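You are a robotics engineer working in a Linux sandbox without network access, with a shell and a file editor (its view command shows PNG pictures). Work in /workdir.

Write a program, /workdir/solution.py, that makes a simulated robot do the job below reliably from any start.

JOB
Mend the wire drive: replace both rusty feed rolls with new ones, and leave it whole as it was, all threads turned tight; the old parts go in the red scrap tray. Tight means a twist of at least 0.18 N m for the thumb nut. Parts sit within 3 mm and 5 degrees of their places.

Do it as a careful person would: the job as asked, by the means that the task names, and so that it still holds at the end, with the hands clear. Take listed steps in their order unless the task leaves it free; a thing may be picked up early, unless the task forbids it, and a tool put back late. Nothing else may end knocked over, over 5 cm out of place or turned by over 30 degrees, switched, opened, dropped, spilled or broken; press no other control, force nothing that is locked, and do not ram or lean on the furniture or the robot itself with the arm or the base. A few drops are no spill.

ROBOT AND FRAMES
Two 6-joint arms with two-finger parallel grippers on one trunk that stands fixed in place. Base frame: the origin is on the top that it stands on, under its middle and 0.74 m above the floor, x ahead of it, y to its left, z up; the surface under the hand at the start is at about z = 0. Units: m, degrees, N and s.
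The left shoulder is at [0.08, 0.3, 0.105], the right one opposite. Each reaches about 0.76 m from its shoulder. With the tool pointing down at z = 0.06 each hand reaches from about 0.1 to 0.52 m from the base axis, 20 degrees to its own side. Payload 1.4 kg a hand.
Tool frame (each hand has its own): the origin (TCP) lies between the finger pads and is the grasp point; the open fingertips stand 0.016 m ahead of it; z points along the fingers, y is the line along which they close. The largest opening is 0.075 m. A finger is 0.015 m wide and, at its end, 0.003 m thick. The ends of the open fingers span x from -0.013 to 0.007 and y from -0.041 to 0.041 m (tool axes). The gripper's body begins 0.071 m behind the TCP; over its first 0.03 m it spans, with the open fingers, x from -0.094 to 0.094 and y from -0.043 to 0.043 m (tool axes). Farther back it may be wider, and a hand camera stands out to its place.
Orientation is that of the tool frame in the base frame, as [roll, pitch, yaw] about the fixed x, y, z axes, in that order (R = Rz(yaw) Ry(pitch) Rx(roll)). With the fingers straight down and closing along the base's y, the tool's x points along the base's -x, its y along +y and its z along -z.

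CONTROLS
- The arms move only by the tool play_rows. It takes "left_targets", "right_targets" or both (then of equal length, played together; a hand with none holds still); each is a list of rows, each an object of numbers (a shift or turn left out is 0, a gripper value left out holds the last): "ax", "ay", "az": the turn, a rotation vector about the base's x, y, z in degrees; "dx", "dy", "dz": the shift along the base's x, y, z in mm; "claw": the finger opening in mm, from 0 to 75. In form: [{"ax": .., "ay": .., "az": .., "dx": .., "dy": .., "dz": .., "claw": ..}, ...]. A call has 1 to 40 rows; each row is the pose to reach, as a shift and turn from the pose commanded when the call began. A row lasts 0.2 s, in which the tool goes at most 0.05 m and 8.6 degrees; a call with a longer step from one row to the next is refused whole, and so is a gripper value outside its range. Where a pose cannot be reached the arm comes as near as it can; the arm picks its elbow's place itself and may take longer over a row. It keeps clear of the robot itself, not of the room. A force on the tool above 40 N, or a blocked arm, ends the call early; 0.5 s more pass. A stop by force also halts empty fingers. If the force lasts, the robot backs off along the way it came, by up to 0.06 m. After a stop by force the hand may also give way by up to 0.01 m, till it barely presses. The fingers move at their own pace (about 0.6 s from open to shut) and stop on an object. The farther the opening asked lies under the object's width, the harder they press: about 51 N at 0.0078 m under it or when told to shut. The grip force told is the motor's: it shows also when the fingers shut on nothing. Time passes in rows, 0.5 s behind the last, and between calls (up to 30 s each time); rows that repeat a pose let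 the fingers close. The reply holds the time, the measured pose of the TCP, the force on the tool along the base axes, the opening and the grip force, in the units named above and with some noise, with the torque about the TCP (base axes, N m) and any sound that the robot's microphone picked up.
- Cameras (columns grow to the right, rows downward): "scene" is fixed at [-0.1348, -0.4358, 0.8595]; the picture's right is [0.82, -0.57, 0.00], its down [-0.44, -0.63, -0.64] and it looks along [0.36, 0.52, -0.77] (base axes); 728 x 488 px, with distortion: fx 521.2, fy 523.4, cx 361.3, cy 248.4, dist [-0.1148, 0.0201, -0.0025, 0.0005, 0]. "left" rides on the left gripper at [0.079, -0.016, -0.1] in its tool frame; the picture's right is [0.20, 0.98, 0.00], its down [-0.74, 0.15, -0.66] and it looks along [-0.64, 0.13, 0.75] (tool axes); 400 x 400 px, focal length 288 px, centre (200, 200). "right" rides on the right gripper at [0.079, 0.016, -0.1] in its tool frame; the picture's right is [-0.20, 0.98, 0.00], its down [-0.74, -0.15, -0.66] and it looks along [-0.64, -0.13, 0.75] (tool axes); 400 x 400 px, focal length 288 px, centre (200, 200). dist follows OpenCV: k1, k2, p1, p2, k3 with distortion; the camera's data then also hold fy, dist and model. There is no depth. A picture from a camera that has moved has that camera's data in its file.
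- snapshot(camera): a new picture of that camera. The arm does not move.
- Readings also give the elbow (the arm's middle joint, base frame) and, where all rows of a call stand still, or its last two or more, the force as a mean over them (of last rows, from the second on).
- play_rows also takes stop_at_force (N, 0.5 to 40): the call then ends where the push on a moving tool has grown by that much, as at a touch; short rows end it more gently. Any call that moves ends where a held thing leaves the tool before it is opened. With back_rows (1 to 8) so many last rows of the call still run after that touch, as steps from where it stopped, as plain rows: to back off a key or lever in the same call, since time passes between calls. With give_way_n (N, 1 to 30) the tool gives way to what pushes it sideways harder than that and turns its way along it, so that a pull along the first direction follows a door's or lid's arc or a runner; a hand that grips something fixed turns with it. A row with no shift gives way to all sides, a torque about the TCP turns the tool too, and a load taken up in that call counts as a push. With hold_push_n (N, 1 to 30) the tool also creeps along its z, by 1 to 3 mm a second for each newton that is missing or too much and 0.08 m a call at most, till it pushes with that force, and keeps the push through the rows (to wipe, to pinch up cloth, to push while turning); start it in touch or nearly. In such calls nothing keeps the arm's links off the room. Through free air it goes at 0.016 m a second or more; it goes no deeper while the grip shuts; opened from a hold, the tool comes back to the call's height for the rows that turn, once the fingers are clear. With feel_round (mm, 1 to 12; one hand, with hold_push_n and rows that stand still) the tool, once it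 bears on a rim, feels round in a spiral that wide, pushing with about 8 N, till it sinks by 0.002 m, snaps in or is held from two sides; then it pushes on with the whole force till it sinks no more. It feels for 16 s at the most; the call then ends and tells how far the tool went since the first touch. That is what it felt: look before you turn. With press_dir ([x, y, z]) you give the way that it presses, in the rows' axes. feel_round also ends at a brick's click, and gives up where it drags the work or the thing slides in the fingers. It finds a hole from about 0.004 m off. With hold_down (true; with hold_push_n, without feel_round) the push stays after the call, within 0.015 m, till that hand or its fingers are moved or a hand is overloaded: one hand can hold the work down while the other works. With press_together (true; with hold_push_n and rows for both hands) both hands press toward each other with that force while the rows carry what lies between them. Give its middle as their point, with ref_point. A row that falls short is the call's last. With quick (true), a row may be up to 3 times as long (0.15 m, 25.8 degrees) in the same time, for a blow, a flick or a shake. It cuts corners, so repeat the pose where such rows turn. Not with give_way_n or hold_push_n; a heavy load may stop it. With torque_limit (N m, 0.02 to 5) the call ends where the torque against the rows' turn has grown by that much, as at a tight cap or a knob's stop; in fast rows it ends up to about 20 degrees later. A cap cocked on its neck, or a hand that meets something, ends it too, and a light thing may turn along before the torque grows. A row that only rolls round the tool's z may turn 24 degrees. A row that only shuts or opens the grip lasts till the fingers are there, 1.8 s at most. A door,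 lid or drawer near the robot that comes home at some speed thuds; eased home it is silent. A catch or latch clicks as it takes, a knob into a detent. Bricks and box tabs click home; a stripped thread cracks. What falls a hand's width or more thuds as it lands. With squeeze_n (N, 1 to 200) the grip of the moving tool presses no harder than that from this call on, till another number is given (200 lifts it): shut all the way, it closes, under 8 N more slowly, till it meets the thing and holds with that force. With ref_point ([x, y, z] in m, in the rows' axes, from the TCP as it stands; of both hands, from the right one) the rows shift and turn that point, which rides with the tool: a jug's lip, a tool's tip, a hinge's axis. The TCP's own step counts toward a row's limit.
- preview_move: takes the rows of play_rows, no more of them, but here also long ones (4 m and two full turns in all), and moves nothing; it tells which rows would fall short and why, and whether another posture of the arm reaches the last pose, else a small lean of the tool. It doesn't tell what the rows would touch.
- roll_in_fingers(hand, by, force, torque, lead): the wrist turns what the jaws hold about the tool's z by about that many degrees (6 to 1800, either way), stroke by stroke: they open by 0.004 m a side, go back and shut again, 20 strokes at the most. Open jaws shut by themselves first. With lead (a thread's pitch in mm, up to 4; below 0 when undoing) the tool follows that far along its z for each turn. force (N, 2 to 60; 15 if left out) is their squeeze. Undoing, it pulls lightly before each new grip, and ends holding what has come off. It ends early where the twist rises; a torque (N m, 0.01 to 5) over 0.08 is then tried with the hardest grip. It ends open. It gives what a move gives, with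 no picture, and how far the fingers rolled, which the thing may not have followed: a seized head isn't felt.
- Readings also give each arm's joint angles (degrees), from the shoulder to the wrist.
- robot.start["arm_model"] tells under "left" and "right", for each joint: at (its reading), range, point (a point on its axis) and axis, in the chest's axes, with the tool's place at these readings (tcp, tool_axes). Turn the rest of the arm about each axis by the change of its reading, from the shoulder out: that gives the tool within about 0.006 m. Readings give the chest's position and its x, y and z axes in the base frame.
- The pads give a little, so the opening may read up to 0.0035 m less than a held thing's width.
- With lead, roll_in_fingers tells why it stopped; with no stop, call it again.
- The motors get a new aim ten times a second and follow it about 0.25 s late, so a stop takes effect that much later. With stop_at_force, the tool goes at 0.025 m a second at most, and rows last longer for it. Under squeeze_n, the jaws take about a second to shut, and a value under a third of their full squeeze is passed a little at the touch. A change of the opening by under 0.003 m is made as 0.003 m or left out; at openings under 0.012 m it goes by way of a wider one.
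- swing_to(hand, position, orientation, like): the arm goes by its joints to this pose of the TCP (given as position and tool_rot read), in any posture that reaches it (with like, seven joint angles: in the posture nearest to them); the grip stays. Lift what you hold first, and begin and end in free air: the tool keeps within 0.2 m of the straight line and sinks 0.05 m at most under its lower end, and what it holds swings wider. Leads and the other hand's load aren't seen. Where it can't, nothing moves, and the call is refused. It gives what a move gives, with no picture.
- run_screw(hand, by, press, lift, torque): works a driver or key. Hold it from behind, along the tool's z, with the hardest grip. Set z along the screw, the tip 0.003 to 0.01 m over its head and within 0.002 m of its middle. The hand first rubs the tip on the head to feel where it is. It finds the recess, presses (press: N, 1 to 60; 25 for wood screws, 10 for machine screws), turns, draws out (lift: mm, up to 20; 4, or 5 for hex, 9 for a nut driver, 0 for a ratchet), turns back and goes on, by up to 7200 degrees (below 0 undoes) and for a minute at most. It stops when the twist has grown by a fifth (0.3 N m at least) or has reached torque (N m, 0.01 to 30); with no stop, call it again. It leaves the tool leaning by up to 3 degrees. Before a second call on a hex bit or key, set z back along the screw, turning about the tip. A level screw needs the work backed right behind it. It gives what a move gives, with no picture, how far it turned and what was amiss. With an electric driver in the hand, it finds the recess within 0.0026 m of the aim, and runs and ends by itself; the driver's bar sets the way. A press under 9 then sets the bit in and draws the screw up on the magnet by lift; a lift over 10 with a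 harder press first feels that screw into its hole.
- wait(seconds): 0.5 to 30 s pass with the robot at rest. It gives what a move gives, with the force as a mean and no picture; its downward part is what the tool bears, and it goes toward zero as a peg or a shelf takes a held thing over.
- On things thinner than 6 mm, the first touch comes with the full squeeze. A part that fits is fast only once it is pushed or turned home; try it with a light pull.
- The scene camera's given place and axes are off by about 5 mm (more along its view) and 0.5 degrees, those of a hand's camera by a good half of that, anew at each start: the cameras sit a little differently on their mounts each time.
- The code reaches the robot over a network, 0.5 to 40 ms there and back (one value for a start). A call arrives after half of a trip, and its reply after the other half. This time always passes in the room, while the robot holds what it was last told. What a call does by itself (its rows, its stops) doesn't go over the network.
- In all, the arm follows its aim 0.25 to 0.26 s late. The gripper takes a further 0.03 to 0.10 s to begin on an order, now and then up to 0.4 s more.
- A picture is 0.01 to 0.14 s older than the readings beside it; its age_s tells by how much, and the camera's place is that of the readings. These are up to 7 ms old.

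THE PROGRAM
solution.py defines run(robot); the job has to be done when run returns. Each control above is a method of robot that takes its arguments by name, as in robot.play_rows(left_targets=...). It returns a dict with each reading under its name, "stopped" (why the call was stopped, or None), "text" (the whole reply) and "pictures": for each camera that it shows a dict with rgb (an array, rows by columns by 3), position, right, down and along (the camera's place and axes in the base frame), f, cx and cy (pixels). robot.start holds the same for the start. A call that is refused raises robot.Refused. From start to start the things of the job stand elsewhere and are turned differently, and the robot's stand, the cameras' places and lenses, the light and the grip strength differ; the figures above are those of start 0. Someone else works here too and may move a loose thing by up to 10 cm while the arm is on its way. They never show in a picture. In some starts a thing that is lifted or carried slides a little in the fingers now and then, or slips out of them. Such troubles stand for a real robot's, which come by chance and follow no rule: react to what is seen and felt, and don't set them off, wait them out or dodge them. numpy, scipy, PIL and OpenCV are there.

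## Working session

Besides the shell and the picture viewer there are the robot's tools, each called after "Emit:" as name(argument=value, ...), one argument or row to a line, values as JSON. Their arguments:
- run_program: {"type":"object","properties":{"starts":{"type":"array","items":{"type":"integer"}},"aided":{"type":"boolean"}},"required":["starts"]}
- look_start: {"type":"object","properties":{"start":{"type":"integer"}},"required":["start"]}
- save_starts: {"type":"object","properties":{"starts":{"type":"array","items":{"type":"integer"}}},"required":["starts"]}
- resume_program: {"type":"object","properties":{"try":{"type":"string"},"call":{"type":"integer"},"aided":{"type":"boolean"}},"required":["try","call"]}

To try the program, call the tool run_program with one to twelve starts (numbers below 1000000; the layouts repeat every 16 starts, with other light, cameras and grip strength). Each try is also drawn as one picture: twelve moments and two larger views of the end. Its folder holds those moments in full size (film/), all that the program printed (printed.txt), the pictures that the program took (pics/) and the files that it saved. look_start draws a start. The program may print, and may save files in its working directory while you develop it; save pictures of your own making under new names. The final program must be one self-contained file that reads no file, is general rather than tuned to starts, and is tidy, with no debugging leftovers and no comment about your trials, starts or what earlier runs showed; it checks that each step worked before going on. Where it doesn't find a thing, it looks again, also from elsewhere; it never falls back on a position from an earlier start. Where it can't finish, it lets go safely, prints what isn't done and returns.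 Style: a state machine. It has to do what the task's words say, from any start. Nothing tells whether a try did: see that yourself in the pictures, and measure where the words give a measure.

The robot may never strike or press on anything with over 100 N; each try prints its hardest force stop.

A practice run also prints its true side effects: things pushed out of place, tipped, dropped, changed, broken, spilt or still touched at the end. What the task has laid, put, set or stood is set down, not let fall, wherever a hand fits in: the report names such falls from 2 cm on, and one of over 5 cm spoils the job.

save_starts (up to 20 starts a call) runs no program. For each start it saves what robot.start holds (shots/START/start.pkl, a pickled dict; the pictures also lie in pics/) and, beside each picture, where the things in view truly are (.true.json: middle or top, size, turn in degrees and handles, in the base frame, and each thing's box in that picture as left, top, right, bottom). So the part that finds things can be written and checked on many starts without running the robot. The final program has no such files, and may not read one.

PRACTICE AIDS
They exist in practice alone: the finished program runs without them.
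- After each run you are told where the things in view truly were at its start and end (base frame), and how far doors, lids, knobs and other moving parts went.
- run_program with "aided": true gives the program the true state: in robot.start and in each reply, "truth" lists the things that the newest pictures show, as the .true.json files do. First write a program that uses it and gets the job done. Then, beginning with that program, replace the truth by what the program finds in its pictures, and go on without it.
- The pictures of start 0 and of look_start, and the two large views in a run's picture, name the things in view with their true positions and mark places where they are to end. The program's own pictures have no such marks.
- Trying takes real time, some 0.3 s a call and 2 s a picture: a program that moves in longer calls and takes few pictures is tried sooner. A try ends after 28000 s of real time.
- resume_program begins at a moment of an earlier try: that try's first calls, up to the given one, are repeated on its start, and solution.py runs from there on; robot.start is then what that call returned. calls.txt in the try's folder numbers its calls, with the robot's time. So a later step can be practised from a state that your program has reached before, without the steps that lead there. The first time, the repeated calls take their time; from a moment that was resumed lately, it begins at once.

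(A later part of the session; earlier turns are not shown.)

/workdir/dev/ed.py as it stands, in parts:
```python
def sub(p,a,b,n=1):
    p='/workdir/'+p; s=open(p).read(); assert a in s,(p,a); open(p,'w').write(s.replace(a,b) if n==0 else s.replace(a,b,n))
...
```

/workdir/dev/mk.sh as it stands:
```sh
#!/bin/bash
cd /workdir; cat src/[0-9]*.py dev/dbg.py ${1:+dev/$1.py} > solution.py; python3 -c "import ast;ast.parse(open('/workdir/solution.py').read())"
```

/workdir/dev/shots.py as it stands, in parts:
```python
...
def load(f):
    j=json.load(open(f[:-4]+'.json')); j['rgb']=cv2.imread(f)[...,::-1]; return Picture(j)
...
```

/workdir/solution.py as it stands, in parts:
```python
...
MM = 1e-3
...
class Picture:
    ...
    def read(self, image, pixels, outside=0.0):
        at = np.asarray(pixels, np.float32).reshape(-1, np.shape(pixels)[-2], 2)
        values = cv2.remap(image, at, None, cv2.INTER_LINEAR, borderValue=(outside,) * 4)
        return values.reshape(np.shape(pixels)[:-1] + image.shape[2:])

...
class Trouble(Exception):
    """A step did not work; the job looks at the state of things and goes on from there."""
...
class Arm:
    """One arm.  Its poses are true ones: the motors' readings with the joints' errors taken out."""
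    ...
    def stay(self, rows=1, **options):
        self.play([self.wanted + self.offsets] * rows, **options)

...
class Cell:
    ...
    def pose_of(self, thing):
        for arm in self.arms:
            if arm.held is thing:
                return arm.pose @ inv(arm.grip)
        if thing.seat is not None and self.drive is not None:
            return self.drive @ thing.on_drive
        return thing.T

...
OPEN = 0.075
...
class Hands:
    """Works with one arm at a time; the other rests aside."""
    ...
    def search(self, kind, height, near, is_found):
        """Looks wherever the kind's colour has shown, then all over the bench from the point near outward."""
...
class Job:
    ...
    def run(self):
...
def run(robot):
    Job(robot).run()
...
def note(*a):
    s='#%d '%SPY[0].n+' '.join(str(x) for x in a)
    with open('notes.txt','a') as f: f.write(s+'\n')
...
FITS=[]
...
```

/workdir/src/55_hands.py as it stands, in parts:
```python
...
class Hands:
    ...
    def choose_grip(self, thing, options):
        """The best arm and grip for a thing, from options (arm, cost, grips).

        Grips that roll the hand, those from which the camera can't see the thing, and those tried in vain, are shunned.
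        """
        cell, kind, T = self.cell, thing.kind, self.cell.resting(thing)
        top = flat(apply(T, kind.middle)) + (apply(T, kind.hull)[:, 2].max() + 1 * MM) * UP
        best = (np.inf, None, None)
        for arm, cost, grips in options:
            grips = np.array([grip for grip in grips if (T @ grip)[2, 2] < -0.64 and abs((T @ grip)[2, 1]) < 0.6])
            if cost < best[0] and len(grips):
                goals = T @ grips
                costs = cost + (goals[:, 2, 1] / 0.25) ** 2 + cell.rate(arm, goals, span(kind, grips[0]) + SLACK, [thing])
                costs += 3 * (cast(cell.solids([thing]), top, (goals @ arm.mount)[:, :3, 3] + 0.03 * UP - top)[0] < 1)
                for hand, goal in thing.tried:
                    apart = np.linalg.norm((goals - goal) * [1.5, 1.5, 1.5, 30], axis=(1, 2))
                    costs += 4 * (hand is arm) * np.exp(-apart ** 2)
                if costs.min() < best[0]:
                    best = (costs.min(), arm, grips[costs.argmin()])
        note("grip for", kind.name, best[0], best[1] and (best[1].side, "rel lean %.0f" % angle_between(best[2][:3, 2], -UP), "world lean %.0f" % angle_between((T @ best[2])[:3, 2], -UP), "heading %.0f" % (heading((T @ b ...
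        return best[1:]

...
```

```bash
cd /workdir; cat src/58_fit.py src/60_job.py
```

```text
# ---------------------------------------------------------------------------
# Work on the drive
# ---------------------------------------------------------------------------

PITCH = 1.25 * MM
THREAD = 6 * MM
# The hardest push on the guard (N), and how far beyond it the soft arm may be sent for that.
HARDEST, FARTHEST = 34.0, 0.1
CLICKS = {"snap", "click"}
# The twist of a nut (N m, beyond the wrist's friction): the one aimed at, and the least that will do.
FIRM, TIGHT = 0.36, 0.27


class Fitter(Hands):
    """Puts parts on their seats and turns the nuts."""

    def seating(self, kind, seat):
        """The cost of each way to grip a part that is to go on that seat."""
        T = self.cell.drive @ kind.seats[seat]
        but = [thing for thing in self.cell.all(kind) if thing.seat == seat]
        if kind is NUT:
            turner = self.stroke(seat)[0]
            return lambda arm, lean: 0.0 if arm is turner and not lean else np.inf
        return lambda arm, lean: self.placing(arm, kind, grasp(kind, 0, lean), T, but)[0]

    def line_up(self, arm, seat, yaws=None):
        """Brings the held part just over its pin.  Gives where(), the tool's pose with the part seated."""
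        cell, kind = self.cell, arm.held.kind
        Z = self.placing(arm, kind, arm.grip, cell.drive @ kind.seats[seat], yaws=yaws)[1]

        def where():
            return cell.drive @ kind.seats[seat] @ Z @ arm.grip

        self.travel(arm, shifted(where(), (kind.entry + 0.025) * UP))
        cell.look(arm)
        if not (arm.sees_drive and arm.held.in_view):
            raise Trouble("the %s can't be made out beside its seat" % kind.name)
        self.hover(arm, where, (kind.entry + 4 * MM) * UP, 0.8 * MM)
        return where

    def rub(self, arm, radius, spin):
        """Moves the tool round a small level circle, and turns it to and fro by spin."""
        start = arm.goal
        axis = apply(start, PINCH)
        arm.follow([shifted(turned_about(start, axis, turn_z(spin * np.sin(np.radians(a)))), turn_z(1.25 * a) @ [radius, 0, 0])
                    for a in range(30, 361, 30)] + [start])

    def slide_on(self, arm, where):
        """Lowers the held part down its pin, rubbing it round where it catches.  True if it gets to its seat."""
        kind = arm.held.kind
        near = 4 * MM if kind is GUARD else 1.2 * MM
        self.lower(arm, 0.04, 5 * MM, 2 * MM)
        for radius in np.array([2, 3, 3, 4, 5]) * MM:
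            note("left", (arm.pose[:3, 3] - where()[:3, 3]) / MM)  # DBG
            if arm.pose[2, 3] - where()[2, 3] < near:
                break
            begun = arm.pose[2, 3] - where()[2, 3] < kind.entry - 4 * MM
            arm.shift((arm.lag[2] - (11 if begun else 6) * MM) * UP)
            self.rub(arm, radius, 1.5 if kind is GUARD else 8)
            if arm.lag[2] < (9 if begun else 4.5) * MM:
                arm.relax()
                self.lower(arm, 0.04, 5 * MM, 2 * MM)
            self.cell.look(arm)
        return arm.pose[2, 3] - where()[2, 3] < near

    def put_on(self, arm, seat):
        """Puts the held roll or guard on its seat."""
        thing = arm.held
        for _ in range(3):
            where = self.line_up(arm, seat)
            arm.heard.clear()
            if self.slide_on(arm, where):
                self.let_go(arm, seat)
                thing.fast = thing.kind is not GUARD or bool(arm.heard & CLICKS)
                self.cell.look(arm)
                return
            arm.relax()
            arm.rise(where()[2, 3] + thing.kind.entry + 0.012 - arm.pose[2, 3])
        raise Trouble("the %s does not go down on its seat" % thing.kind.name)

    def press_home(self, guard, off_centre):
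        """Presses on the guard's handle with the shut fingertips, ever harder.  True once the latch is heard."""
        cell = self.cell
        spot = np.array([0, off_centre, GUARD.height])
        options = [(arm, touch(spot, yaw, lean))
                   for arm in cell.arms for yaw in range(-60, 61, 20) for lean in (0, 10, 20, 30)]
        costs = [cell.rate(arm, [cell.pose_of(guard) @ T], 0.0, [guard])[0] + angle_between(T[:3, 2], -UP) / 30
                 + 0.5 * (arm is not self.working) for arm, T in options]
        arm, T = options[int(np.argmin(costs))]
        note("press with", arm.side, min(costs), angle_between(T[:3, 2], -UP), heading(-T[:3, 0]))  # DBG

        def where():
            return cell.pose_of(guard) @ T

        self.travel(arm, shifted(where(), 0.025 * UP), OPEN)
        cell.look(arm)
        arm.stay(claw=0, squeeze_n=SQUEEZE)
        self.hover(arm, where, 8 * MM * UP, 1.5 * MM)
        arm.heard.clear()
        while (not arm.heard & CLICKS and arm.force[2] < HARDEST and arm.lag[2] < FARTHEST
               and arm.pose[2, 3] > where()[2, 3] - 0.012):
            arm.shift(-3.5 * MM * UP)
            note("press", (arm.pose[:3, 3] - where()[:3, 3]) / MM, "lag", arm.lag / MM, arm.reply[arm.side + "_contact_force"], arm.torque)  # DBG
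        note("snapped", arm.heard, arm.lag / MM)  # DBG
        arm.relax()
        arm.rise(0.025)
        return bool(arm.heard & CLICKS)

    # Nuts

    def stroke(self, seat):
        """The arm that turns the nut on that seat, and its yaws at the clockwise and the other end."""
        point = apply(self.cell.drive @ NUT.seats[seat] @ grasp(NUT, 0, 0), PINCH) + THREAD * UP
        yaws, options = np.arange(-100, 101, 5), []
        for arm in self.cell.arms:
            miss = arm.solve([arm.upright(point, yaw) for yaw in yaws], arm.chain.home)[1]
            for first, last in itertools.combinations(range(len(yaws)), 2):
                cost = miss[first:last + 1].max() / 0.003 + 100 / (yaws[last] - yaws[first]) + gap(arm.foot, point)
                options.append((cost, arm, yaws[first], yaws[last]))
        return min(options, key=lambda option: option[0])[1:]

    def on_seat(self, arm, seat, yaw):
        """An arm's yaw at a nut's seat, as a turn in the frame of that seat."""
        T = self.cell.drive @ NUT.seats[seat]
        return heading(T[:3, 3] - arm.foot) + yaw - heading(T[:3, 0])

    def turn_back(self, arm, yaw):
        """Opens the fingers and turns the wrist back, centring it on the stud as the last stroke felt it."""
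        arm.shift(0.4 * flat(arm.lag), claw=NUT.opening)
        arm.twist(yaw)
        arm.steady(1 * MM, 1 * MM, 3)

    def unscrew(self, nut):
        """Undoes the nut stroke by stroke, till it follows a light pull.  It ends in the hand."""
        arm, low, high = self.stroke(nut.seat)
        note("stroke", arm.side, low, high)  # DBG
        self.reach_for(nut, arm, grasp(NUT, self.on_seat(arm, nut.seat, low), 0))
        nut.fast = False
        for _ in range(8 * 360 // (high - low)):
            self.close_on(arm, nut)
            arm.twist(high, PITCH)
            nut.rise = min(THREAD, nut.rise + PITCH * (high - low) / 360)
            if self.comes_off(arm):
                self.lift(arm, nut, 0.02, grasp(NUT, 0, 0))
                return arm
            self.turn_back(arm, low)
        raise Trouble("a thumb nut does not come off")

    def screw_on(self, arm, seat):
        """Starts the held nut on its thread; a light pull tells whether it has caught."""
        nut = arm.held
        _, low, high = self.stroke(seat)
        for _ in range(3):
            self.line_up(arm, seat, [self.on_seat(arm, seat, high)])
            self.lower(arm, 0.012, 4 * MM, 2 * MM)
            arm.twist(low, PITCH, torque_limit=0.25)
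            arm.relax()
            if not self.comes_off(arm):
                self.let_go(arm, seat)
                nut.rise = THREAD - PITCH * (high - low) / 360
                return
            arm.shift(0.015 * UP)
        raise Trouble("a thumb nut does not catch its thread")

    def twist_on(self, arm, low, friction):
        """Turns the gripped nut on in small steps.  Gives the greatest twist felt at two steps running."""
        twists, borne = [0.0], 0.0
        nut_truth(arm)  # DBG
        while len(twists) < 24 and borne < FIRM and arm.yaw_of(arm.goal) > low + 3:
            arm.twist(arm.yaw_of(arm.goal) - 3, PITCH, 3)
            twists.append(arm.torque[2] - friction)
            borne = max(borne, min(twists[-2:]))
        note("twists", (np.array(twists) * 100).astype(int), "friction %.2f" % friction)  # DBG
        nut_truth(arm)  # DBG
        return borne

    def tighten(self, nut):
        """Runs the nut down stroke by stroke, and turns it on till the wrist feels a firm twist."""
        arm, low, high = self.stroke(nut.seat)
        self.reach_for(nut, arm, grasp(NUT, self.on_seat(arm, nut.seat, high), 0))
        arm.twist(high - 6, step=3)
        frictions = [arm.torque[2]]
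        for _ in range(9 * 360 // (high - low)):
            self.close_on(arm, nut)
            first = arm.yaw_of(arm.pose)
            arm.twist(low, PITCH * (nut.rise > 0), torque_limit=0.25)
            nut.rise -= PITCH * (first - arm.yaw_of(arm.pose)) / 360
            note("down stroke rise %.1f" % (nut.rise / MM), "lag", arm.lag / MM, arm.torque, arm.width)  # DBG
            if not arm.reply["stopped"]:
                frictions.append(arm.torque[2])
            elif self.twist_on(arm, low, np.median(frictions)) > TIGHT:
                arm.relax()
                self.open_up(arm, NUT)
                if nut.rise > THREAD / 2:
                    self.unscrew(nut)
                    raise Trouble("a thumb nut jammed on its thread")
                nut.rise, nut.fast = 0.0, True
                return
            self.turn_back(arm, high)
        raise Trouble("a thumb nut does not come tight")


# ---------------------------------------------------------------------------
# The job
# ---------------------------------------------------------------------------

class State(enum.Enum):
    PREPARE = enum.auto()
    FIND_DRIVE = enum.auto()
    FIND_PARTS = enum.auto()
    CLEAR_DRIVE = enum.auto()
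    GUARD_OFF = enum.auto()
    NUT_OFF = enum.auto()
    SCRAP_ROLL = enum.auto()
    ROLL_ON = enum.auto()
    NUT_ON = enum.auto()
    TIGHTEN = enum.auto()
    GUARD_ON = enum.auto()
    PRESS_GUARD = enum.auto()
    INSPECT = enum.auto()
    RECOVER = enum.auto()
    PUT_ASIDE = enum.auto()
    GIVE_UP = enum.auto()
    DONE = enum.auto()


class Job:
    """The state machine.  Each state is the method of its name, and gives the next state."""

    TRIES = 8
    SEARCHES = 3

    def __init__(self, robot):
        self.robot = robot
        self.cell = Cell(robot)
        self.hands = Fitter(self.cell)
        self.guard, self.tray = self.cell.all(GUARD, TRAY)
        self.troubles = dict.fromkeys(State, 0)
        self.vain_searches = 0
        self.state = State.PREPARE

    def run(self):
        while self.state is not State.DONE:
            checkpoint(self)  # DBG
            try:
                self.state = getattr(self, self.state.name.lower())()
            except (Trouble, self.robot.Refused) as trouble:
                print("%s: %s" % (self.state.name, trouble))
                note("TROUBLE", self.state.name, trouble)  # DBG
                self.troubles[self.state] += 1
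                self.state = State.RECOVER if self.troubles[self.state] < self.TRIES else State.GIVE_UP

    def seated(self, kind):
        return {thing.seat: thing for thing in self.cell.all(kind) if thing.seat is not None}

    def loose(self, kind):
        return [thing for thing in self.cell.all(kind) if thing.seat is None]

    def slack(self, kind):
        return [thing for thing in self.seated(kind).values() if not thing.fast]

    def is_scrapped(self, roll):
        """Whether a roll lies in the tray, or lay there when it was last made out."""
        T = roll.last_seen if roll in self.cell.missing(OLD_ROLL) and not roll.fallen else roll.T
        if T is None or self.tray.T is None:
            return False
        return (np.abs(apply(inv(self.tray.T) @ T, OLD_ROLL.middle)) < [0.045, 0.065, 0.036]).all()

    def wanted(self):
        """The things to be searched for, the largest first."""
        missing = [thing for thing in self.cell.missing(TRAY, *PARTS)
                   if thing.kind is not OLD_ROLL or not self.is_scrapped(thing)]
        return sorted(missing, key=lambda thing: -thing.kind.radius)

    def in_the_way(self):
        return [thing for thing in self.cell.all(GUARD, NUT, NEW_ROLL) if thing.in_the_way]

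    def next_step(self):
        cell = self.cell
        if cell.drive is None:
            return State.FIND_DRIVE
        if self.wanted():
            return State.FIND_PARTS
        if any(arm.held for arm in cell.arms):
            return State.PUT_ASIDE
        if self.in_the_way():
            return State.CLEAR_DRIVE
        if self.seated(OLD_ROLL) and self.seated(GUARD):
            return State.GUARD_OFF
        if set(self.seated(NUT)) & set(self.seated(OLD_ROLL)):
            return State.NUT_OFF
        if not all(self.is_scrapped(roll) for roll in cell.all(OLD_ROLL)):
            return State.SCRAP_ROLL
        if self.loose(NEW_ROLL) or self.slack(NEW_ROLL):
            return State.ROLL_ON
        if self.slack(NUT):
            return State.TIGHTEN
        if self.loose(NUT):
            return State.NUT_ON
        if self.loose(GUARD):
            return State.GUARD_ON
        return State.INSPECT if self.guard.fast else State.PRESS_GUARD

    def prepare(self):
        for arm in self.cell.arms:
            mount, agreement = measure_mount(Picture(self.robot.start["pictures"][arm.side]), arm.side, arm.width)
            if agreement > 0.5:
                arm.mount = mount
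        return State.FIND_DRIVE

    def find_drive(self):
        cell, hands = self.cell, self.hands
        for arm in cell.arms:
            hands.travel(arm, hands.rest_pose(arm))
        if not any(cell.drive is not None for _ in hands.sweep(GUARD, GUARD_SEAT * MM + GUARD.top, [0.25, 0])):
            return self.searched_in_vain("wire drive")
        for arm in sorted(cell.arms, key=lambda arm: arm is not hands.working):
            middle = apply(cell.drive, [0.02, 0, 0.1])
            for off in (0, 50, -50):
                hands.view(middle, [arm], [self.guard], heading(middle - arm.foot) + off)
        return self.next_step()

    def find_parts(self):
        """If a thing is nowhere to be seen, the guard may cover it; it is also looked for in the other way."""
        thing = self.wanted()[0]
        if self.hands.find(thing):
            return self.next_step()
        thing.fallen = False
        if self.guard.T is not None and not self.vain_searches and not any(arm.held for arm in self.cell.arms):
            self.hands.move(self.guard, self.hands.seating(GUARD, 0))
        return self.searched_in_vain(thing.kind.name)

    def searched_in_vain(self, name):
        print("the %s is nowhere to be seen" % name)
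        self.vain_searches += 1
        return self.next_step() if self.vain_searches < self.SEARCHES else State.GIVE_UP

    def clear_drive(self):
        thing = self.in_the_way()[0]
        self.hands.move(thing, self.hands.seating(GUARD, 0) if thing is self.guard else None)
        return self.next_step()

    def guard_off(self):
        use = self.hands.seating(GUARD, 0)
        self.hands.park(self.hands.take(self.guard, use), use)
        return self.next_step()

    def nut_off(self):
        seat = min(set(self.seated(NUT)) & set(self.seated(OLD_ROLL)))
        arm = self.hands.unscrew(self.seated(NUT)[seat])
        self.hands.park(arm, self.hands.seating(NUT, seat))
        return self.next_step()

    def scrap_roll(self):
        cell, hands, tray = self.cell, self.hands, self.tray
        roll = min((roll for roll in cell.all(OLD_ROLL) if not self.is_scrapped(roll)), key=lambda roll: roll.seat is not None)
        others = [(other.last_seen if other.T is None else other.T)[:3, 3]
                  for other in cell.all(OLD_ROLL) if self.is_scrapped(other)]
        spot = max((pose([0, y, 0.004]) for y in (-0.03, 0.03)),
                   key=lambda T: sum(gap((tray.T @ T)[:3, 3], other) for other in others))
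        place = cell.resting(tray) @ spot
        arm = hands.take(roll, lambda arm, lean: hands.placing(arm, OLD_ROLL, grasp(OLD_ROLL, 0, lean), place)[0])
        Z = hands.placing(arm, OLD_ROLL, arm.grip, place)[1]

        def where():
            if tray.T is None or gap((tray.T @ spot)[:3, 3], place[:3, 3]) > 0.02:
                raise Trouble("the scrap tray is not where it was")
            return tray.T @ spot @ Z

        hands.set_down(arm, where)
        return self.next_step()

    def roll_on(self):
        hands = self.hands
        roll = (self.slack(NEW_ROLL) + self.loose(NEW_ROLL))[0]
        free = {0, 1} - set(self.seated(NEW_ROLL))
        seat = roll.seat if roll.seat is not None else min(free)
        hands.put_on(hands.take(roll, hands.seating(NEW_ROLL, seat)), seat)
        return self.next_step()

    def nut_on(self):
        hands = self.hands
        seat = min({0, 1} - set(self.seated(NUT)))
        foot = hands.stroke(seat)[0].foot
        nut = min(self.loose(NUT), key=lambda nut: gap(nut.T[:3, 3], foot))
        hands.screw_on(hands.take(nut, hands.seating(NUT, seat)), seat)
        return self.next_step()

    def tighten(self):
        self.hands.tighten(self.slack(NUT)[0])
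        return self.next_step()

    def guard_on(self):
        self.hands.put_on(self.hands.take(self.guard, self.hands.seating(GUARD, 0)), 0)
        return self.next_step()

    def press_guard(self):
        self.guard.fast = any(self.hands.press_home(self.guard, off) for off in (0.0, 0.016, -0.016))
        if not self.guard.fast:
            self.guard_on()
            raise Trouble("the guard did not click home and was put on anew")
        return self.next_step()

    def inspect(self):
        cell, hands = self.cell, self.hands
        hands.view(self.tray.T[:3, 3], but=[self.tray] + cell.all(OLD_ROLL))
        for roll in cell.missing(OLD_ROLL):
            roll.fallen = True
            hands.find(roll)
        if self.next_step() is not State.INSPECT:
            raise Trouble("the scrap is not as it was left")
        hands.rest()
        print("done: both rolls are replaced, both nuts tight, the guard clicked home, the old rolls in the tray")
        return State.DONE

    def recover(self):
        if self.hands.working:
            self.hands.back_off(self.hands.working)
        return self.next_step()

    def put_aside(self):
        for arm in self.cell.arms:
            if arm.held:
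                self.hands.park(arm)
        return self.next_step()

    def give_up(self):
        for step in (self.recover, self.put_aside, self.hands.rest):
            try:
                step()
            except (Trouble, self.robot.Refused) as trouble:
                print("GIVE_UP: %s" % trouble)
        scrapped = sum(self.is_scrapped(roll) for roll in self.cell.all(OLD_ROLL))
        fitted = len(self.seated(NEW_ROLL)) - len(self.slack(NEW_ROLL))
        tight = len(self.seated(NUT)) - len(self.slack(NUT))
        print("not done: %d rusty rolls are not in the tray, %d new rolls not on their shafts, %d thumb nuts not tight%s"
              % (2 - scrapped, 2 - fitted, 2 - tight, "" if self.guard.fast else ", and the guard is not latched"))
        return State.DONE


def run(robot):
    Job(robot).run()
```

```bash
cd /workdir; cat dev/dbg.py dev/dry.py dev/t16.py dev/x5.py dev/ed.py dev/sum.sh dev/ctx.sh dev/pic.py dev/off.py
```

```text
import pickle, os, time, glob, traceback
np.set_printoptions(precision=1,suppress=True,linewidth=200)
ROWS={}; KEPT=[]; SPY=[None]
def mmdeg(v): return np.array(v)*np.r_[[1e3]*3,[57.296]*3]
def note(*a):
    s='#%d '%SPY[0].n+' '.join(str(x) for x in a)
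    with open('notes.txt','a') as f: f.write(s+'\n')
def keep(arm,picture,tag,solids,fit):
    KEPT.append(dict(n=SPY[0].n,side=arm.side,tag=tag,T=fit.T,info=fit.info,joints=arm.joints,ag=fit.agreement,count=fit.count,camera=arm.camera,mount=arm.mount,width=arm.width,held=arm.held and arm.held.kind.name,args=[[plain(s) for s in FITS[0][0]],FITS[0][1],FITS[0][2],[plain(s) for s in FITS[0][3]],FITS[0][4]]))
FITS=[]
def plain(s): return (s.is_box,s.frame,s.size,s.material,s.weight)
NAMES={'guard':'roll guard','rusty roll':'rusty feed roll','new roll':'new feed roll','thumb nut':'thumb nut','scrap tray':'red scrap tray','peg board':'peg board'}
def against_truth(cell,kind,T):
    c=apply(T,[0,0,kind.hull[:,2].max()/2]); s='at %s tilt %.0f'%(c*1e3,angle_between(T[:3,2],UP))
    ts=[t for t in SPY[0].truth if t['name']==NAMES[kind.name] and 'centre' in t]
    if ts:
        t=min(ts,key=lambda t:gap(t['centre'],c)); s+=' err %s t%d'%((c-t['centre'])*1e3,t['tilt'])
    return s
def nut_truth(arm):
    if SPY[0].truth:
        arm.picture(); note('nut truth',[(t['centre'][2],t['yaw']) for t in SPY[0].truth if t['name']=='thumb nut' and gap(t['centre'],arm.pose[:3,3])<0.03],'yaw %.0f'%arm.yaw_of(arm.pose))
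class Spy:
    def __init__(s,robot):
        s.r=robot; s.start=robot.start; s.Refused=robot.Refused; s.last=robot.start; s.n=0; s.truth=robot.start.get('truth',[]); SPY[0]=s
    def __getstate__(s): return {'n':s.n}
    def _c(s,name,**k):
        r=getattr(s.r,name)(**k); s.n+=1
        if name!='snapshot':
            s.last=r
            for side in ('left','right'):
                if side+'_targets' in k:
                    rows=k[side+'_targets']
                    with open('moves.txt','a') as f: f.write('#%d %s %d rows to %s | p %s j %s w %.1f F %s M %s\n'%(s.n,side[0],len(rows),np.array(list(rows[-1].values())),np.array(r[side+'_position'])*1e3,np.delete(r[side+'_joint angles'],2),r[side+'_width']*1e3,r[side+'_contact_force'],r[side+'_torque']))
                    ROWS[s.n]=rows
            ex=[l for l in r['text'].split('\n') if l and not l.startswith(('left_','right_','chest','t:','truth')) and 'joints allow' not in l]
            ex=[e for e in ex if not e.startswith('stops so far')]
            if ex: note('TXT',[e[:200] for e in ex])
        if 'truth' in r: s.truth=r['truth']
        return r
    def play_rows(s,**k): return s._c('play_rows',**k)
    def snapshot(s,**k): return s._c('snapshot',**k)
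    def wait(s,**k): return s._c('wait',**k)
KINDS={k.name:k for k in (GUARD,OLD_ROLL,NEW_ROLL,NUT,TRAY,BOARD)}
class Pk(pickle.Pickler):
    def persistent_id(s,o):
        if isinstance(o,Kind): return ('kind',o.name)
        if isinstance(o,Spy): return ('spy',)
        if isinstance(o,State): return ('state',o.name)
        if isinstance(o,type) and globals().get(o.__name__) is o: return ('class',o.__name__)
class Upk(pickle.Unpickler):
    def persistent_load(s,p): return {'kind':lambda:KINDS[p[1]],'spy':lambda:SPY[0],'state':lambda:State[p[1]],'class':lambda:globals()[p[1]]}[p[0]]()
def checkpoint(job):
    note('STATE',job.state.name,'t=%.0f'%SPY[0].last['t'],'cpu=%.0f'%time.process_time())
    for a in job.cell.arms: a.reply={k:v for k,v in a.reply.items() if k!='pictures'}
    with open('ck_%d.pkl'%SPY[0].n,'wb') as f: Pk(f).dump((SPY[0].last['t'],SPY[0].n,job))
def restore(robot):
    best=None
    for f in glob.glob('/workdir/runs/*/ck_*.pkl'):
        try: t,n,job=Upk(open(f,'rb')).load()
        except Exception as e: continue
        a=job.hands.working or job.cell.arms[0]
        d=np.abs(np.array(a.reply[a.side+'_position'])-robot.start[a.side+'_position']).max()+abs(t-robot.start['t'])*1e-4
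        if best is None or d<best[0]: best=(d,f,n,job)
    print('restored',best[:3]); robot.n=best[2]
    return best[3]
def run(robot):
    robot=Spy(robot)
    try:
        job=restore(robot) if robot.start['t']>0.5 else Job(robot)
        (globals().get('experiment') or Job.run)(job)
    except Exception: print(traceback.format_exc()[-1500:])
    finally: pickle.dump(KEPT,open('kept.pkl','wb')); pickle.dump(ROWS,open('rows.pkl','wb'))
"""Dry run of the planning over the layouts with a perfect robot and perfect sight."""
exec(open('/workdir/dev/off.py').read())
import json
def things(l):
    out={}
    for s in range(l,56,16):
      for f in glob.glob(f'/workdir/shots/{s}/pics/*.true.json'):
        for t in [t for t in json.load(open(f))['things'] if 'centre' in t]: out[(t['name'],tuple(np.round(t['centre'],2)))]=t
    return list(out.values())
class Rb: start=pickle.load(open('/workdir/shots/0/start.pkl','rb'))
OUT=[]
def note(*a):
    if a[0] in ('park','grip for','stroke','TROUBLE','press with'): OUT.append(' '.join(('%.1f'%x if isinstance(x,float) else str(x)) for x in a))
def checkpoint(job): pass
ROWS=[0]
def play(self,postures,claw=None,**k):
    self.wanted=self.joints=np.asarray(postures)[-1]-self.offsets; self.aim=self.reading=self.drawn.forward(self.joints[None])[0][0]; ROWS[0]+=len(postures)+2.5
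    if claw is not None: self.width=claw
    self.reply={self.side+'_contact_force':0}; self.heard.add('snap')
Arm.play=play
def look(self,arm):
    arm.sees_drive=True
    for t in self.things: t.in_view=True
Cell.look=look
def close_on(self,arm,thing): arm.width=thing.kind.width
Hands.close_on=close_on
def lower(self,arm,depth,*a,**k):
    T=self.cell.pose_of(arm.held); z=min([s[2,3] for s in arm.held.kind.seats]) if T[2,3]>0.07 else 0.004*(gap(T[:3,3],self.cell.all(TRAY)[0].T[:3,3])<0.05)
    arm.shift((z-T[2,3])*UP); return True
Hands.lower=lower
Hands.comes_off=lambda self,arm: arm.held is None
def tighten(self,nut): nut.fast=True; nut.rise=0
Fitter.tighten=tighten
def put_on(self,arm,seat):
    self.line_up(arm,seat); t=arm.held; self.lower(arm,0); self.let_go(arm,seat); t.fast=t.kind is not GUARD
Fitter.put_on=put_on
Arm.holds=lambda self,kind: True
Rb.Refused=KeyError
def world(l,rng=None):
    T=things(l); job=Job(Rb); cell=job.cell
    g=lambda n:[t for t in T if t['name']==n]
    cell.calibration.drive=pose(flat(g('roll guard')[0]['centre']))
    for k,n in ((TRAY,'red scrap tray'),(BOARD,'peg board')): t=g(n)[0]; cell.all(k)[0].T=pose(flat(t['centre']),turn_z(t['yaw']+90))
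    B=cell.all(BOARD)[0].T
    for th,t in zip(cell.all(NEW_ROLL),g('new feed roll')):
        R=np.eye(3)
        if t['tilt']>5:
            p=apply(inv(B),t['centre']); d=np.array([np.sign(p[0]),0,0]) if abs(p[0])-0.035>abs(p[1])-0.075 else np.array([0,np.sign(p[1]),0]); R=turn(np.cross(UP,B[:3,:3]@d)*np.radians(t['tilt']))
        th.T=pose(np.array(t['centre'])-R@[0,0,0.006],R)
    for a in cell.arms:
        if rng: a.calibrate(np.radians(rng.normal(size=6)*[1,2,2,3,2.5,2.5]),rng.normal(size=3)*[0.012,0.008,0.004])
        a.play([a.solve([job.hands.rest_pose(a)],a.chain.home)[0][0]])
    job.state=job.next_step(); return job
exec(open('/workdir/dev/dry.py').read())
for l in map(int,sys.argv[1:]):
    job=world(l); OUT.clear(); t=time.time()
    try: job.run()
    except Trouble as e: OUT.append(str(e)); 
    print(l,job.cell.drive[:2,3]*1e3,'%.0fs'%(time.time()-t),job.state.name,' | '.join(OUT).replace('grip for ','').replace('rusty roll','old').replace('thumb ','').replace("'",""))
def experiment(job):
    cell,hands=job.cell,job.hands
    rng=np.random.default_rng(int(abs(job.robot.start['left_position'][0])*1e5+abs(job.robot.start['right_position'][2])*1e7))
    while job.state in (State.PREPARE,State.FIND_DRIVE,State.FIND_PARTS):
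        checkpoint(job); job.state=getattr(job,job.state.name.lower())()
    def truths(kind):
        return [t for t in SPY[0].truth if t['name']==NAMES[kind.name] and 'centre' in t]
    def drop(arm,far):
        thing=arm.held; kind=thing.kind
        d=unit(flat(arm.foot-arm.pose[:3,3]))@turn_z(rng.uniform(-70,70))
        arm.rise(rng.uniform(0.0,0.02)+0.03*far)
        try:
            if far: arm.shift(d*rng.uniform(0.03,0.16),0.03)
        except Trouble as e: note(e)
        T=cell.pose_of(thing); arm.held=None; thing.last_seen=T
        try: arm.stay(2,claw=min(OPEN,arm.width+0.02))
        except Trouble as e: note(e)
        arm.rise(0.03); arm.stay(3,claw=OPEN)
        known=[cell.pose_of(t)[:3,3] for t in cell.all(kind) if cell.pose_of(t) is not None]
        def mine(): return [t for t in truths(kind) if all(np.linalg.norm(np.array(t['centre'])-k-[0,0,kind.top/2])>0.02 for k in known)]
        checkpoint(job); arm.picture(); ts=mine()
        if not ts:
            hands.rest(); checkpoint(job); job.robot.snapshot(camera='scene'); ts=mine()
        note('DROP',kind.name,T[:3,3]/MM,[(t['centre'],t['tilt'],t['yaw']) for t in ts])
        if not ts: return None
        t=ts[0]; p=np.array(t['centre'])
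        look=cell.look; cell.look=None
        def quiet(arm):
            del cell.look; checkpoint(job); cell.look=quiet
            pic=arm.picture(); note('SHOT',kind.name,arm.side,[(t['centre'],t['tilt'],t['yaw']) for t in mine()]); return pic
        cell.look=quiet
        for off in (0,70,-70):
            try: hands.view(p,None,[],heading(p-[0.08,0.3*np.sign(p[1]),0])+off)
            except Trouble as e: note(e)
        del cell.look
        return t
    stay=job.guard
    mode=rng.integers(3)
    use=hands.seating(GUARD,0); arm=hands.take(job.guard,use)
    if mode==0:
        t=drop(arm,rng.integers(2))
        if t is None or t['centre'][2]>0.07 or gap(t['centre'],cell.drive[:3,3])<0.16: return
        job.guard.T=pose(flat(t['centre']),turn_z(t['yaw']+90))
    else: hands.park(arm,use)
    for seat in (0,1):
        t=drop(hands.unscrew(job.seated(NUT)[seat]),rng.random()<0.6)
    for roll in cell.all(OLD_ROLL)+cell.all(NEW_ROLL)[:1]:
        try: drop(hands.take(roll,lambda a,l:0.0),rng.random()<0.4)
        except Trouble as e:
            note('TROUBLE',e); hands.back_off(hands.working)
def sub(p,a,b,n=1):
    p='/workdir/'+p; s=open(p).read(); assert a in s,(p,a); open(p,'w').write(s.replace(a,b) if n==0 else s.replace(a,b,n))
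def between(p,a,b,new):
    p='/workdir/'+p; s=open(p).read(); i=s.index(a); j=s.index(b,i+1) if b else len(s); open(p,'w').write(s[:i]+new+s[j:])
#!/bin/bash
# sum.sh NNN : key lines of each run
for d in /workdir/runs/$1_start*; do echo "== ${d##*/}"; grep -h "TROUBLE\|twists\|nut truth\|snapped\|TXT\| left \[" $d/notes.txt | grep -v "heard: pop\|heard: snap\|torque grew" | sed 's/nut truth //; s/  */ /g' | cut -c1-${2:-130} | tr '\n' ';' | cut -c1-${3:-1500}; echo; done
#!/bin/bash
# ctx.sh RUN from to [m] : notes (and moves) between two call numbers
d=/workdir/runs/$1; (awk -v a=$2 -v b=$3 '{k=substr($1,2)+0} k>=a && k<=b' $d/notes.txt | grep -v "${5:-zzzz}"; [ "$4" = m ] && awk -v a=$2 -v b=$3 '{k=substr($1,2)+0} k>=a && k<=b' $d/moves.txt | sed 's/ rows to / /; s/ M \[.*//') | sort -s -t'#' -k2,2n | sed 's/  */ /g; s/\[ /[/g' | cut -c1-170
"""pic.py RUN cols size n[:tag] ...  -> dev/m.png ; pictures by call number, with the model's outline if a tag is given"""
exec(open('/workdir/dev/lib.py').read())
import json
def files(run):
    d=glob.glob(f'/workdir/runs/{run}*')[0] if not os.path.isdir(f'/workdir/runs/{run}') else f'/workdir/runs/{run}'
    ns=[int(l.split()[0]) for l in open(d+'/calls.txt') if 'snapshot' in l]
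    fs=[f for f in sorted(glob.glob(d+'/pics/*.png'),key=lambda f:int(os.path.basename(f).split('_')[0])) if not os.path.basename(f).startswith('000')]
    return d,dict(zip(ns[-len(fs):],fs))
def load(f):
    j=json.load(open(f[:-4]+'.json')); j['rgb']=cv2.imread(f)[...,::-1]
    for k in ('f','cx','cy'):
        if k not in j: print(j.keys())
    return Picture(j)
KIND={k.name:k for k in (GUARD,OLD_ROLL,NEW_ROLL,NUT,TRAY,BOARD)}
if __name__=='__main__':
    d,fs=files(sys.argv[1]); cols,size=int(sys.argv[2]),int(sys.argv[3]); kept=pickle.load(open(d+'/kept.pkl','rb')); ims=[]
    for a in sys.argv[4:]:
        n,_,tag=a.partition(':'); n=int(n); tag,_,zoom=tag.partition(':'); pic=load(fs[n]); s=2 if not zoom else 4
        im=(255*(bgr(pic,s)/255.)**0.7).astype(np.uint8)
        for k in [k for k in kept if k['n']==n and tag and k['tag'].replace(' ','_').startswith(tag)]:
            mask_gripper(pic,k['mount'],k['width'])
            solids=DRIVE if k['tag']=='drive' else KIND[k['held'] if k['tag']=='grip' else k['tag']].solids
            im=overlay(pic,solids,k['T'],s=s)
        if zoom: im=im[400:1200,400:1200].copy()
        f=size/max(im.shape[:2]); im=cv2.resize(im,None,fx=f,fy=f,interpolation=cv2.INTER_AREA); t=np.zeros((size,size,3),np.uint8); t[:im.shape[0],:im.shape[1]]=im[:size,:size]
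        cv2.putText(t,a,(4,16),0,0.55,(0,255,0),2); ims.append(t)
    while len(ims)%cols: ims.append(np.zeros_like(ims[0]))
    cv2.imwrite('/workdir/dev/m.png',np.vstack([np.hstack(ims[i:i+cols]) for i in range(0,len(ims),cols)]))
import pickle,sys,glob,time,os
for f in sorted(glob.glob('/workdir/src/[0-9]*.py'))+['/workdir/dev/dbg.py']: exec(compile(open(f).read(),f,'exec'))
class Fake:
    n=0; truth=[]
SPY[0]=Fake()
def note(*a): print(*a)
def ck(path): return Upk(open('/workdir/runs/'+path,'rb')).load()[2]
```

```bash
cd /workdir; python3 - <<'E'
import sys; sys.path.insert(0,'dev')
from ed import *
sub('dev/dry.py',"Arm.holds=lambda self,kind: True","Arm.grips=property(lambda s:True)")
sub('dev/dry.py',"arm.width=thing.kind.width","arm.width=arm.span")
E
(python3 dev/t16.py 0 1 2 3 4 5 6 7 > /tmp/a.txt 2>&1 & python3 dev/t16.py 8 9 10 11 12 13 14 15 > /tmp/b.txt 2>&1; wait); cat /tmp/a.txt /tmp/b.txt | sed 's/rel lean /r/g; s/world lean /w/g; s/heading /h/g; s/ tilt 0//g' | cut -c1-900
```

```text
done: both rolls are replaced, both nuts tight, the guard clicked home, the old rolls in the tray
0 [238.   0.] 16s DONE guard 1.6 (right, r20, w20, h0, 0.05) | park guard [ 280. -500.    0.] -77.3 | stroke left -100 100 | park nut [200. 500.   0.] 55.0 | stroke right -100 100 | park nut [ 360. -340.    0.] -77.6 | old 3.7 (left, r10, w10, h-80, 0.04) | old 3.9 (left, r10, w10, h-70, 0.04) | new roll 5.2 (right, r10, w10, h0, 0.04) | new roll 5.4 (left, r40, w40, h10, 0.04) | nut 1.7 (left, r0, w0, h55, 0.029) | nut 1.9 (right, r0, w0, h-78, 0.029) | guard 1.2 (right, r20, w20, h-77, 0.05) | press with right 0.8 10.0 60.0
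done: both rolls are replaced, both nuts tight, the guard clicked home, the old rolls in the tray
1 [288. -50.] 16s DONE guard 1.5 (right, r20, w20, h0, 0.05) | park guard [ 160. -500.    0.] 6.6 | stroke right -100 100 | park nut [160. -60.   0.] 102.3 | stroke right -100 100 | park nut [ 400. -460.    0.] -25.2 | old 4.1 (left, r10, w10, h-80, 0.04) | old 4.8 (left, r20, w20, h-70, 0.04) | new roll 4.6 (right, r30, w30, h-10, 0.04) | new roll 3.5 (right, r10, w10, h-40, 0.04) | nut 1.7 (right, r0, w0, h-268, 0.029) | nut 2.0 (right, r0, w0, h-25, 0.029) | guard 1.3 (right, r20, w20, h7, 0.05) | press with right 0.7 10.0 40.0
done: both rolls are replaced, both nuts tight, the guard clicked home, the old rolls in the tray
2 [188.  50.] 16s DONE guard 1.7 (left, r20, w20, h0, 0.05) | park guard [240. 540.   0.] 88.1 | stroke left -100 100 | park nut [400. 460.   0.] 60.2 | stroke left -100 100 | park nut [240. 220.   0.] 11.0 | old 3.7 (left, r0, w0, h-90, 0.04) | old 3.8 (left, r10, w10, h-70, 0.04) | new roll 5.4 (right, r25, w2, h-70, 0.04) | new roll 5.3 (right, r15, w15, h-220, 0.04) | nut 2.0 (left, r0, w0, h11, 0.029) | nut 2.1 (left, r0, w0, h60, 0.029) | guard 1.3 (left, r20, w20, h88, 0.05) | press with left 0.5 10.0 -60.0
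done: both rolls are replaced, both nuts tight, the guard clicked home, the old rolls in the tray
3 [288.   0.] 16s DONE guard 1.8 (right, r20, w20, h0, 0.05) | park guard [ 240. -500.    0.] -83.0 | stroke left -100 100 | park nut [200. 500.   0.] 55.0 | stroke right -100 100 | park nut [160. -20.   0.] 105.3 | old 3.8 (left, r10, w10, h-80, 0.04) | old 4.1 (left, r10, w10, h-70, 0.04) | new roll 4.6 (right, r20, w20, h0, 0.04) | new roll 4.8 (right, r0, w0, h-70, 0.04) | nut 1.7 (left, r0, w0, h55, 0.029) | nut 1.7 (right, r0, w0, h-265, 0.029) | guard 1.3 (right, r20, w20, h-83, 0.05) | press with right 1.2 20.0 60.0
done: both rolls are replaced, both nuts tight, the guard clicked home, the old rolls in the tray
4 [238.  50.] 17s DONE guard 1.3 (left, r20, w20, h0, 0.05) | park guard [240. 540.   0.] 88.1 | stroke left -100 100 | park nut [400. 500.   0.] -4.6 | stroke left -100 100 | park nut [280. 220.   0.] 15.0 | old 3.6 (left, r10, w10, h-80, 0.04) | old 3.7 (left, r10, w10, h-70, 0.04) | new roll 4.2 (left, r0, w0, h-80, 0.04) | new roll 6.2 (right, r15, w15, h-190, 0.04) | nut 1.9 (left, r0, w0, h25, 0.029) | nut 2.1 (left, r0, w0, h25, 0.029) | guard 1.1 (left, r20, w20, h88, 0.05) | press with left 0.6 10.0 -60.0
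done: both rolls are replaced, both nuts tight, the guard clicked home, the old rolls in the tray
5 [ 288. -100.] 15s DONE guard 1.2 (right, r20, w20, h0, 0.05) | park guard [ 240. -540.    0.] -88.1 | stroke right -100 100 | park nut [160. -60.   0.] 102.3 | stroke right -100 100 | park nut [ 300. -280.    0.] -30.3 | old 4.7 (left, r20, w20, h-80, 0.04) | old 5.6 (left, r30, w30, h-70, 0.04) | new roll 3.7 (right, r0, w0, h-20, 0.04) | new roll 5.9 (right, r40, w14, h1, 0.04) | nut 1.7 (right, r0, w0, h-10, 0.029) | nut 1.7 (right, r0, w0, h-268, 0.029) | guard 1.0 (right, r20, w20, h-88, 0.05) | press with right 0.6 10.0 40.0
done: both rolls are replaced, both nuts tight, the guard clicked home, the old rolls in the tray
6 [ 288. -100.] 16s DONE guard 1.2 (right, r20, w20, h0, 0.05) | park guard [ 240. -540.    0.] -88.1 | stroke right -100 100 | park nut [160. -20.   0.] 70.3 | stroke right -100 100 | park nut [200.  60.   0.] 68.7 | old 4.7 (left, r20, w20, h-80, 0.04) | old 5.6 (left, r30, w30, h-70, 0.04) | new roll 4.9 (right, r15, w15, h-210, 0.04) | new roll 8.1 (right, r0, w0, h-70, 0.04) | nut 1.7 (right, r0, w0, h80, 0.029) | nut 2.0 (right, r0, w0, h69, 0.029) | guard 1.0 (right, r20, w20, h-88, 0.05) | press with right 0.6 10.0 40.0
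done: both rolls are replaced, both nuts tight, the guard clicked home, the old rolls in the tray
7 [288. 100.] 15s DONE guard 1.2 (left, r20, w20, h0, 0.05) | park guard [200. 460.   0.] -21.2 | stroke left -100 100 | park nut [160.  60.   0.] -102.4 | stroke left -100 100 | park nut [260. 280.   0.] 29.2 | old 3.6 (left, r10, w10, h-80, 0.04) | old 3.8 (left, r10, w10, h-70, 0.04) | new roll 3.8 (left, r0, w0, h-90, 0.04) | new roll 4.0 (left, r10, w10, h-100, 0.04) | nut 1.8 (left, r0, w0, h9, 0.029) | nut 1.7 (left, r0, w0, h-92, 0.029) | guard 1.2 (left, r20, w20, h-21, 0.05) | press with left 0.6 10.0 -40.0
done: both rolls are replaced, both nuts tight, the guard clicked home, the old rolls in the tray
8 [188.   0.] 16s DONE guard 2.0 (right, r20, w20, h0, 0.05) | park guard [ 320. -460.    0.] -66.6 | stroke left -100 100 | park nut [220. 520.   0.] 53.9 | stroke right -100 100 | park nut [ 140. -560.    0.] -72.9 | old 3.8 (left, r0, w0, h-90, 0.04) | old 4.1 (left, r10, w10, h-70, 0.04) | new roll 4.6 (right, r30, w30, h-240, 0.04) | new roll 4.1 (left, r10, w10, h-110, 0.04) | nut 1.7 (left, r0, w0, h54, 0.029) | nut 1.7 (right, r0, w0, h-73, 0.029) | guard 1.4 (right, r20, w20, h-67, 0.05) | press with right 0.7 10.0 60.0
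done: both rolls are replaced, both nuts tight, the guard clicked home, the old rolls in the tray
9 [288. -50.] 15s DONE guard 1.5 (right, r20, w20, h0, 0.05) | park guard [ 260. -480.    0.] -77.0 | stroke right -100 100 | park nut [ 280. -340.    0.] -10.4 | stroke right -100 100 | park nut [160. -60.   0.] 102.3 | old 4.1 (left, r10, w10, h-80, 0.04) | old 4.8 (left, r20, w20, h-70, 0.04) | new roll 3.7 (right, r10, w10, h10, 0.04) | new roll 4.0 (right, r10, w10, h-60, 0.04) | nut 1.7 (right, r0, w0, h-0, 0.029) | nut 1.7 (right, r0, w0, h-268, 0.029) | guard 1.1 (right, r20, w20, h-77, 0.05) | press with right 0.7 10.0 40.0
done: both rolls are replaced, both nuts tight, the guard clicked home, the old rolls in the tray
10 [ 288. -100.] 15s DONE guard 1.2 (right, r20, w20, h0, 0.05) | park guard [ 240. -540.    0.] -88.1 | stroke right -100 100 | park nut [160. -60.   0.] 102.3 | stroke right -100 100 | park nut [180.  40.   0.] 70.5 | old 4.7 (left, r20, w20, h-80, 0.04) | old 5.6 (left, r30, w30, h-70, 0.04) | new roll 4.4 (right, r10, w10, h-210, 0.04) | new roll 4.2 (right, r20, w20, h0, 0.04) | nut 1.7 (right, r0, w0, h-268, 0.029) | nut 1.9 (right, r0, w0, h71, 0.029) | guard 1.0 (right, r20, w20, h-88, 0.05) | press with right 0.6 10.0 40.0
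done: both rolls are replaced, both nuts tight, the guard clicked home, the old rolls in the tray
11 [188. 100.] 16s DONE guard 1.2 (left, r20, w20, h0, 0.05) | park guard [260. 560.   0.] 87.4 | stroke left -100 100 | park nut [260. 280.   0.] -5.8 | stroke left -100 100 | park nut [120. 580.   0.] 112.9 | old 3.6 (left, r0, w0, h-80, 0.04) | old 3.6 (left, r10, w10, h-70, 0.04) | new roll 3.8 (left, r10, w10, h-90, 0.04) | new roll 10.0 (right, r15, w15, h-50, 0.04) | nut 1.8 (left, r0, w0, h-6, 0.029) | nut 1.7 (left, r0, w0, h-257, 0.029) | guard 1.0 (left, r20, w20, h87, 0.05) | press with left 0.5 10.0 -40.0
done: both rolls are replaced, both nuts tight, the guard clicked home, the old rolls in the tray
12 [ 288. -100.] 15s DONE guard 1.2 (right, r20, w20, h0, 0.05) | park guard [ 240. -540.    0.] -88.1 | stroke right -100 100 | park nut [160. -60.   0.] 102.3 | stroke right -100 100 | park nut [180.  40.   0.] 70.5 | old 4.7 (left, r20, w20, h-80, 0.04) | old 5.6 (left, r30, w30, h-70, 0.04) | new roll 4.1 (right, r0, w0, h-30, 0.04) | new roll 4.5 (right, r15, w15, h-60, 0.04) | nut 1.7 (right, r0, w0, h-268, 0.029) | nut 1.9 (right, r0, w0, h71, 0.029) | guard 1.0 (right, r20, w20, h-88, 0.05) | press with right 0.6 10.0 40.0
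done: both rolls are replaced, both nuts tight, the guard clicked home, the old rolls in the tray
13 [ 288. -100.] 15s DONE guard 1.2 (right, r20, w20, h0, 0.05) | park guard [ 220. -520.    0.] -89.0 | stroke right -100 100 | park nut [160. -60.   0.] 102.3 | stroke right -100 100 | park nut [180.  40.   0.] 70.5 | old 4.7 (left, r20, w20, h-80, 0.04) | old 5.6 (left, r30, w30, h-70, 0.04) | new roll 3.5 (right, r10, w10, h-20, 0.04) | new roll 3.5 (right, r10, w10, h-10, 0.04) | nut 1.7 (right, r0, w0, h-268, 0.029) | nut 1.9 (right, r0, w0, h71, 0.029) | guard 1.0 (right, r20, w20, h-89, 0.05) | press with right 0.6 10.0 40.0
done: both rolls are replaced, both nuts tight, the guard clicked home, the old rolls in the tray
14 [288.   0.] 16s DONE guard 1.8 (right, r20, w20, h0, 0.05) | park guard [ 240. -500.    0.] -83.0 | stroke left -100 100 | park nut [200. 500.   0.] 55.0 | stroke right -100 100 | park nut [ 380. -400.    0.] -52.4 | old 3.8 (left, r10, w10, h-80, 0.04) | old 4.1 (left, r10, w10, h-70, 0.04) | new roll 4.2 (right, r10, w10, h-210, 0.04) | new roll 4.8 (right, r15, w15, h-50, 0.04) | nut 1.7 (left, r0, w0, h55, 0.029) | nut 1.8 (right, r0, w0, h-22, 0.029) | guard 1.3 (right, r20, w20, h-83, 0.05) | press with right 1.2 20.0 60.0
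done: both rolls are replaced, both nuts tight, the guard clicked home, the old rolls in the tray
15 [288.   0.] 16s DONE guard 1.8 (right, r20, w20, h0, 0.05) | park guard [ 240. -500.    0.] -83.0 | stroke left -100 100 | park nut [200. 500.   0.] 55.0 | stroke right -100 100 | park nut [160. -20.   0.] 105.3 | old 3.8 (left, r10, w10, h-80, 0.04) | old 4.1 (left, r10, w10, h-70, 0.04) | new roll 4.3 (right, r20, w20, h0, 0.04) | new roll 4.4 (right, r0, w0, h40, 0.04) | nut 1.7 (left, r0, w0, h55, 0.029) | nut 1.7 (right, r0, w0, h-265, 0.029) | guard 1.3 (right, r20, w20, h-83, 0.05) | press with right 1.2 20.0 60.0
```

```bash
cd /workdir; cat > dev/final.py <<'E'
"""Builds the clean solution.py"""
import glob,re,ast
text=''.join(open(f).read() for f in sorted(glob.glob('/workdir/src/[0-9]*.py')))
text='\n'.join(l for l in text.split('\n') if not l.endswith('# DBG')).rstrip('\n')+'\n'
text=re.sub(r'\n{4,}','\n\n\n',text)
ast.parse(text)
assert not re.search(r'\b(note|keep|checkpoint|against_truth|mmdeg|nut_truth)\(|FITS|truth',text)
open('/workdir/solution.py','w').write(text)
print(len(text.split('\n')),'lines; longest',max(map(len,text.split('\n'))))
E
cat > dev/x6.py <<'E'
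import sys
def experiment(job):
    st=job.robot.start
    natural=False
    for s in NATURAL:
        o=pickle.load(open('/workdir/shots/%d/start.pkl'%s,'rb'))
        if np.allclose(o['left_position'],st['left_position'],atol=2e-4) and np.allclose(o['right_position'],st['right_position'],atol=2e-4): natural=True
    rng=np.random.default_rng(int(abs(st['left_position'][0])*1e5+abs(st['right_position'][2])*1e7))
    left=[0 if natural or st['t']>0.5 else 3]; pending=[None]
    note('INJECT budget',left[0])
    _play,_lift=Arm.play,Hands.lift
    def lift(self,arm,thing,height,grip):
        pending[0]=None
        if left[0] and rng.random()<0.3: pending[0]=('rise',rng.uniform(0.3,1)) if rng.random()<0.55 else ('travel',rng.random())
        _lift(self,arm,thing,height,grip)
    def play(self,postures,claw=None,**options):
        if pending[0] and self.held and sys._getframe(1).f_code.co_name==pending[0][0]:
            mode,frac=pending[0]; pending[0]=None; left[0]-=1
            _play(self,postures[:max(1,int(frac*len(postures)))])
            held=self.held; note('INJECT',held.kind.name,mode,job.cell.pose_of(held)[:3,3]/MM)
            self.held=None; self.stay(claw=min(OPEN,self.width+0.012)); self.stay(claw=0); self.held=held
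            raise Trouble('injected slip')
        _play(self,postures,claw,**options)
    Arm.play,Hands.lift=play,lift
    job.run()
NATURAL=[42,43,35,46]
E
python3 dev/final.py; python3 -m pyflakes solution.py 2>&1 | head; dev/mk.sh x6
```

```text
2293 lines; longest 127
python3.13: No module named pyflakes
```

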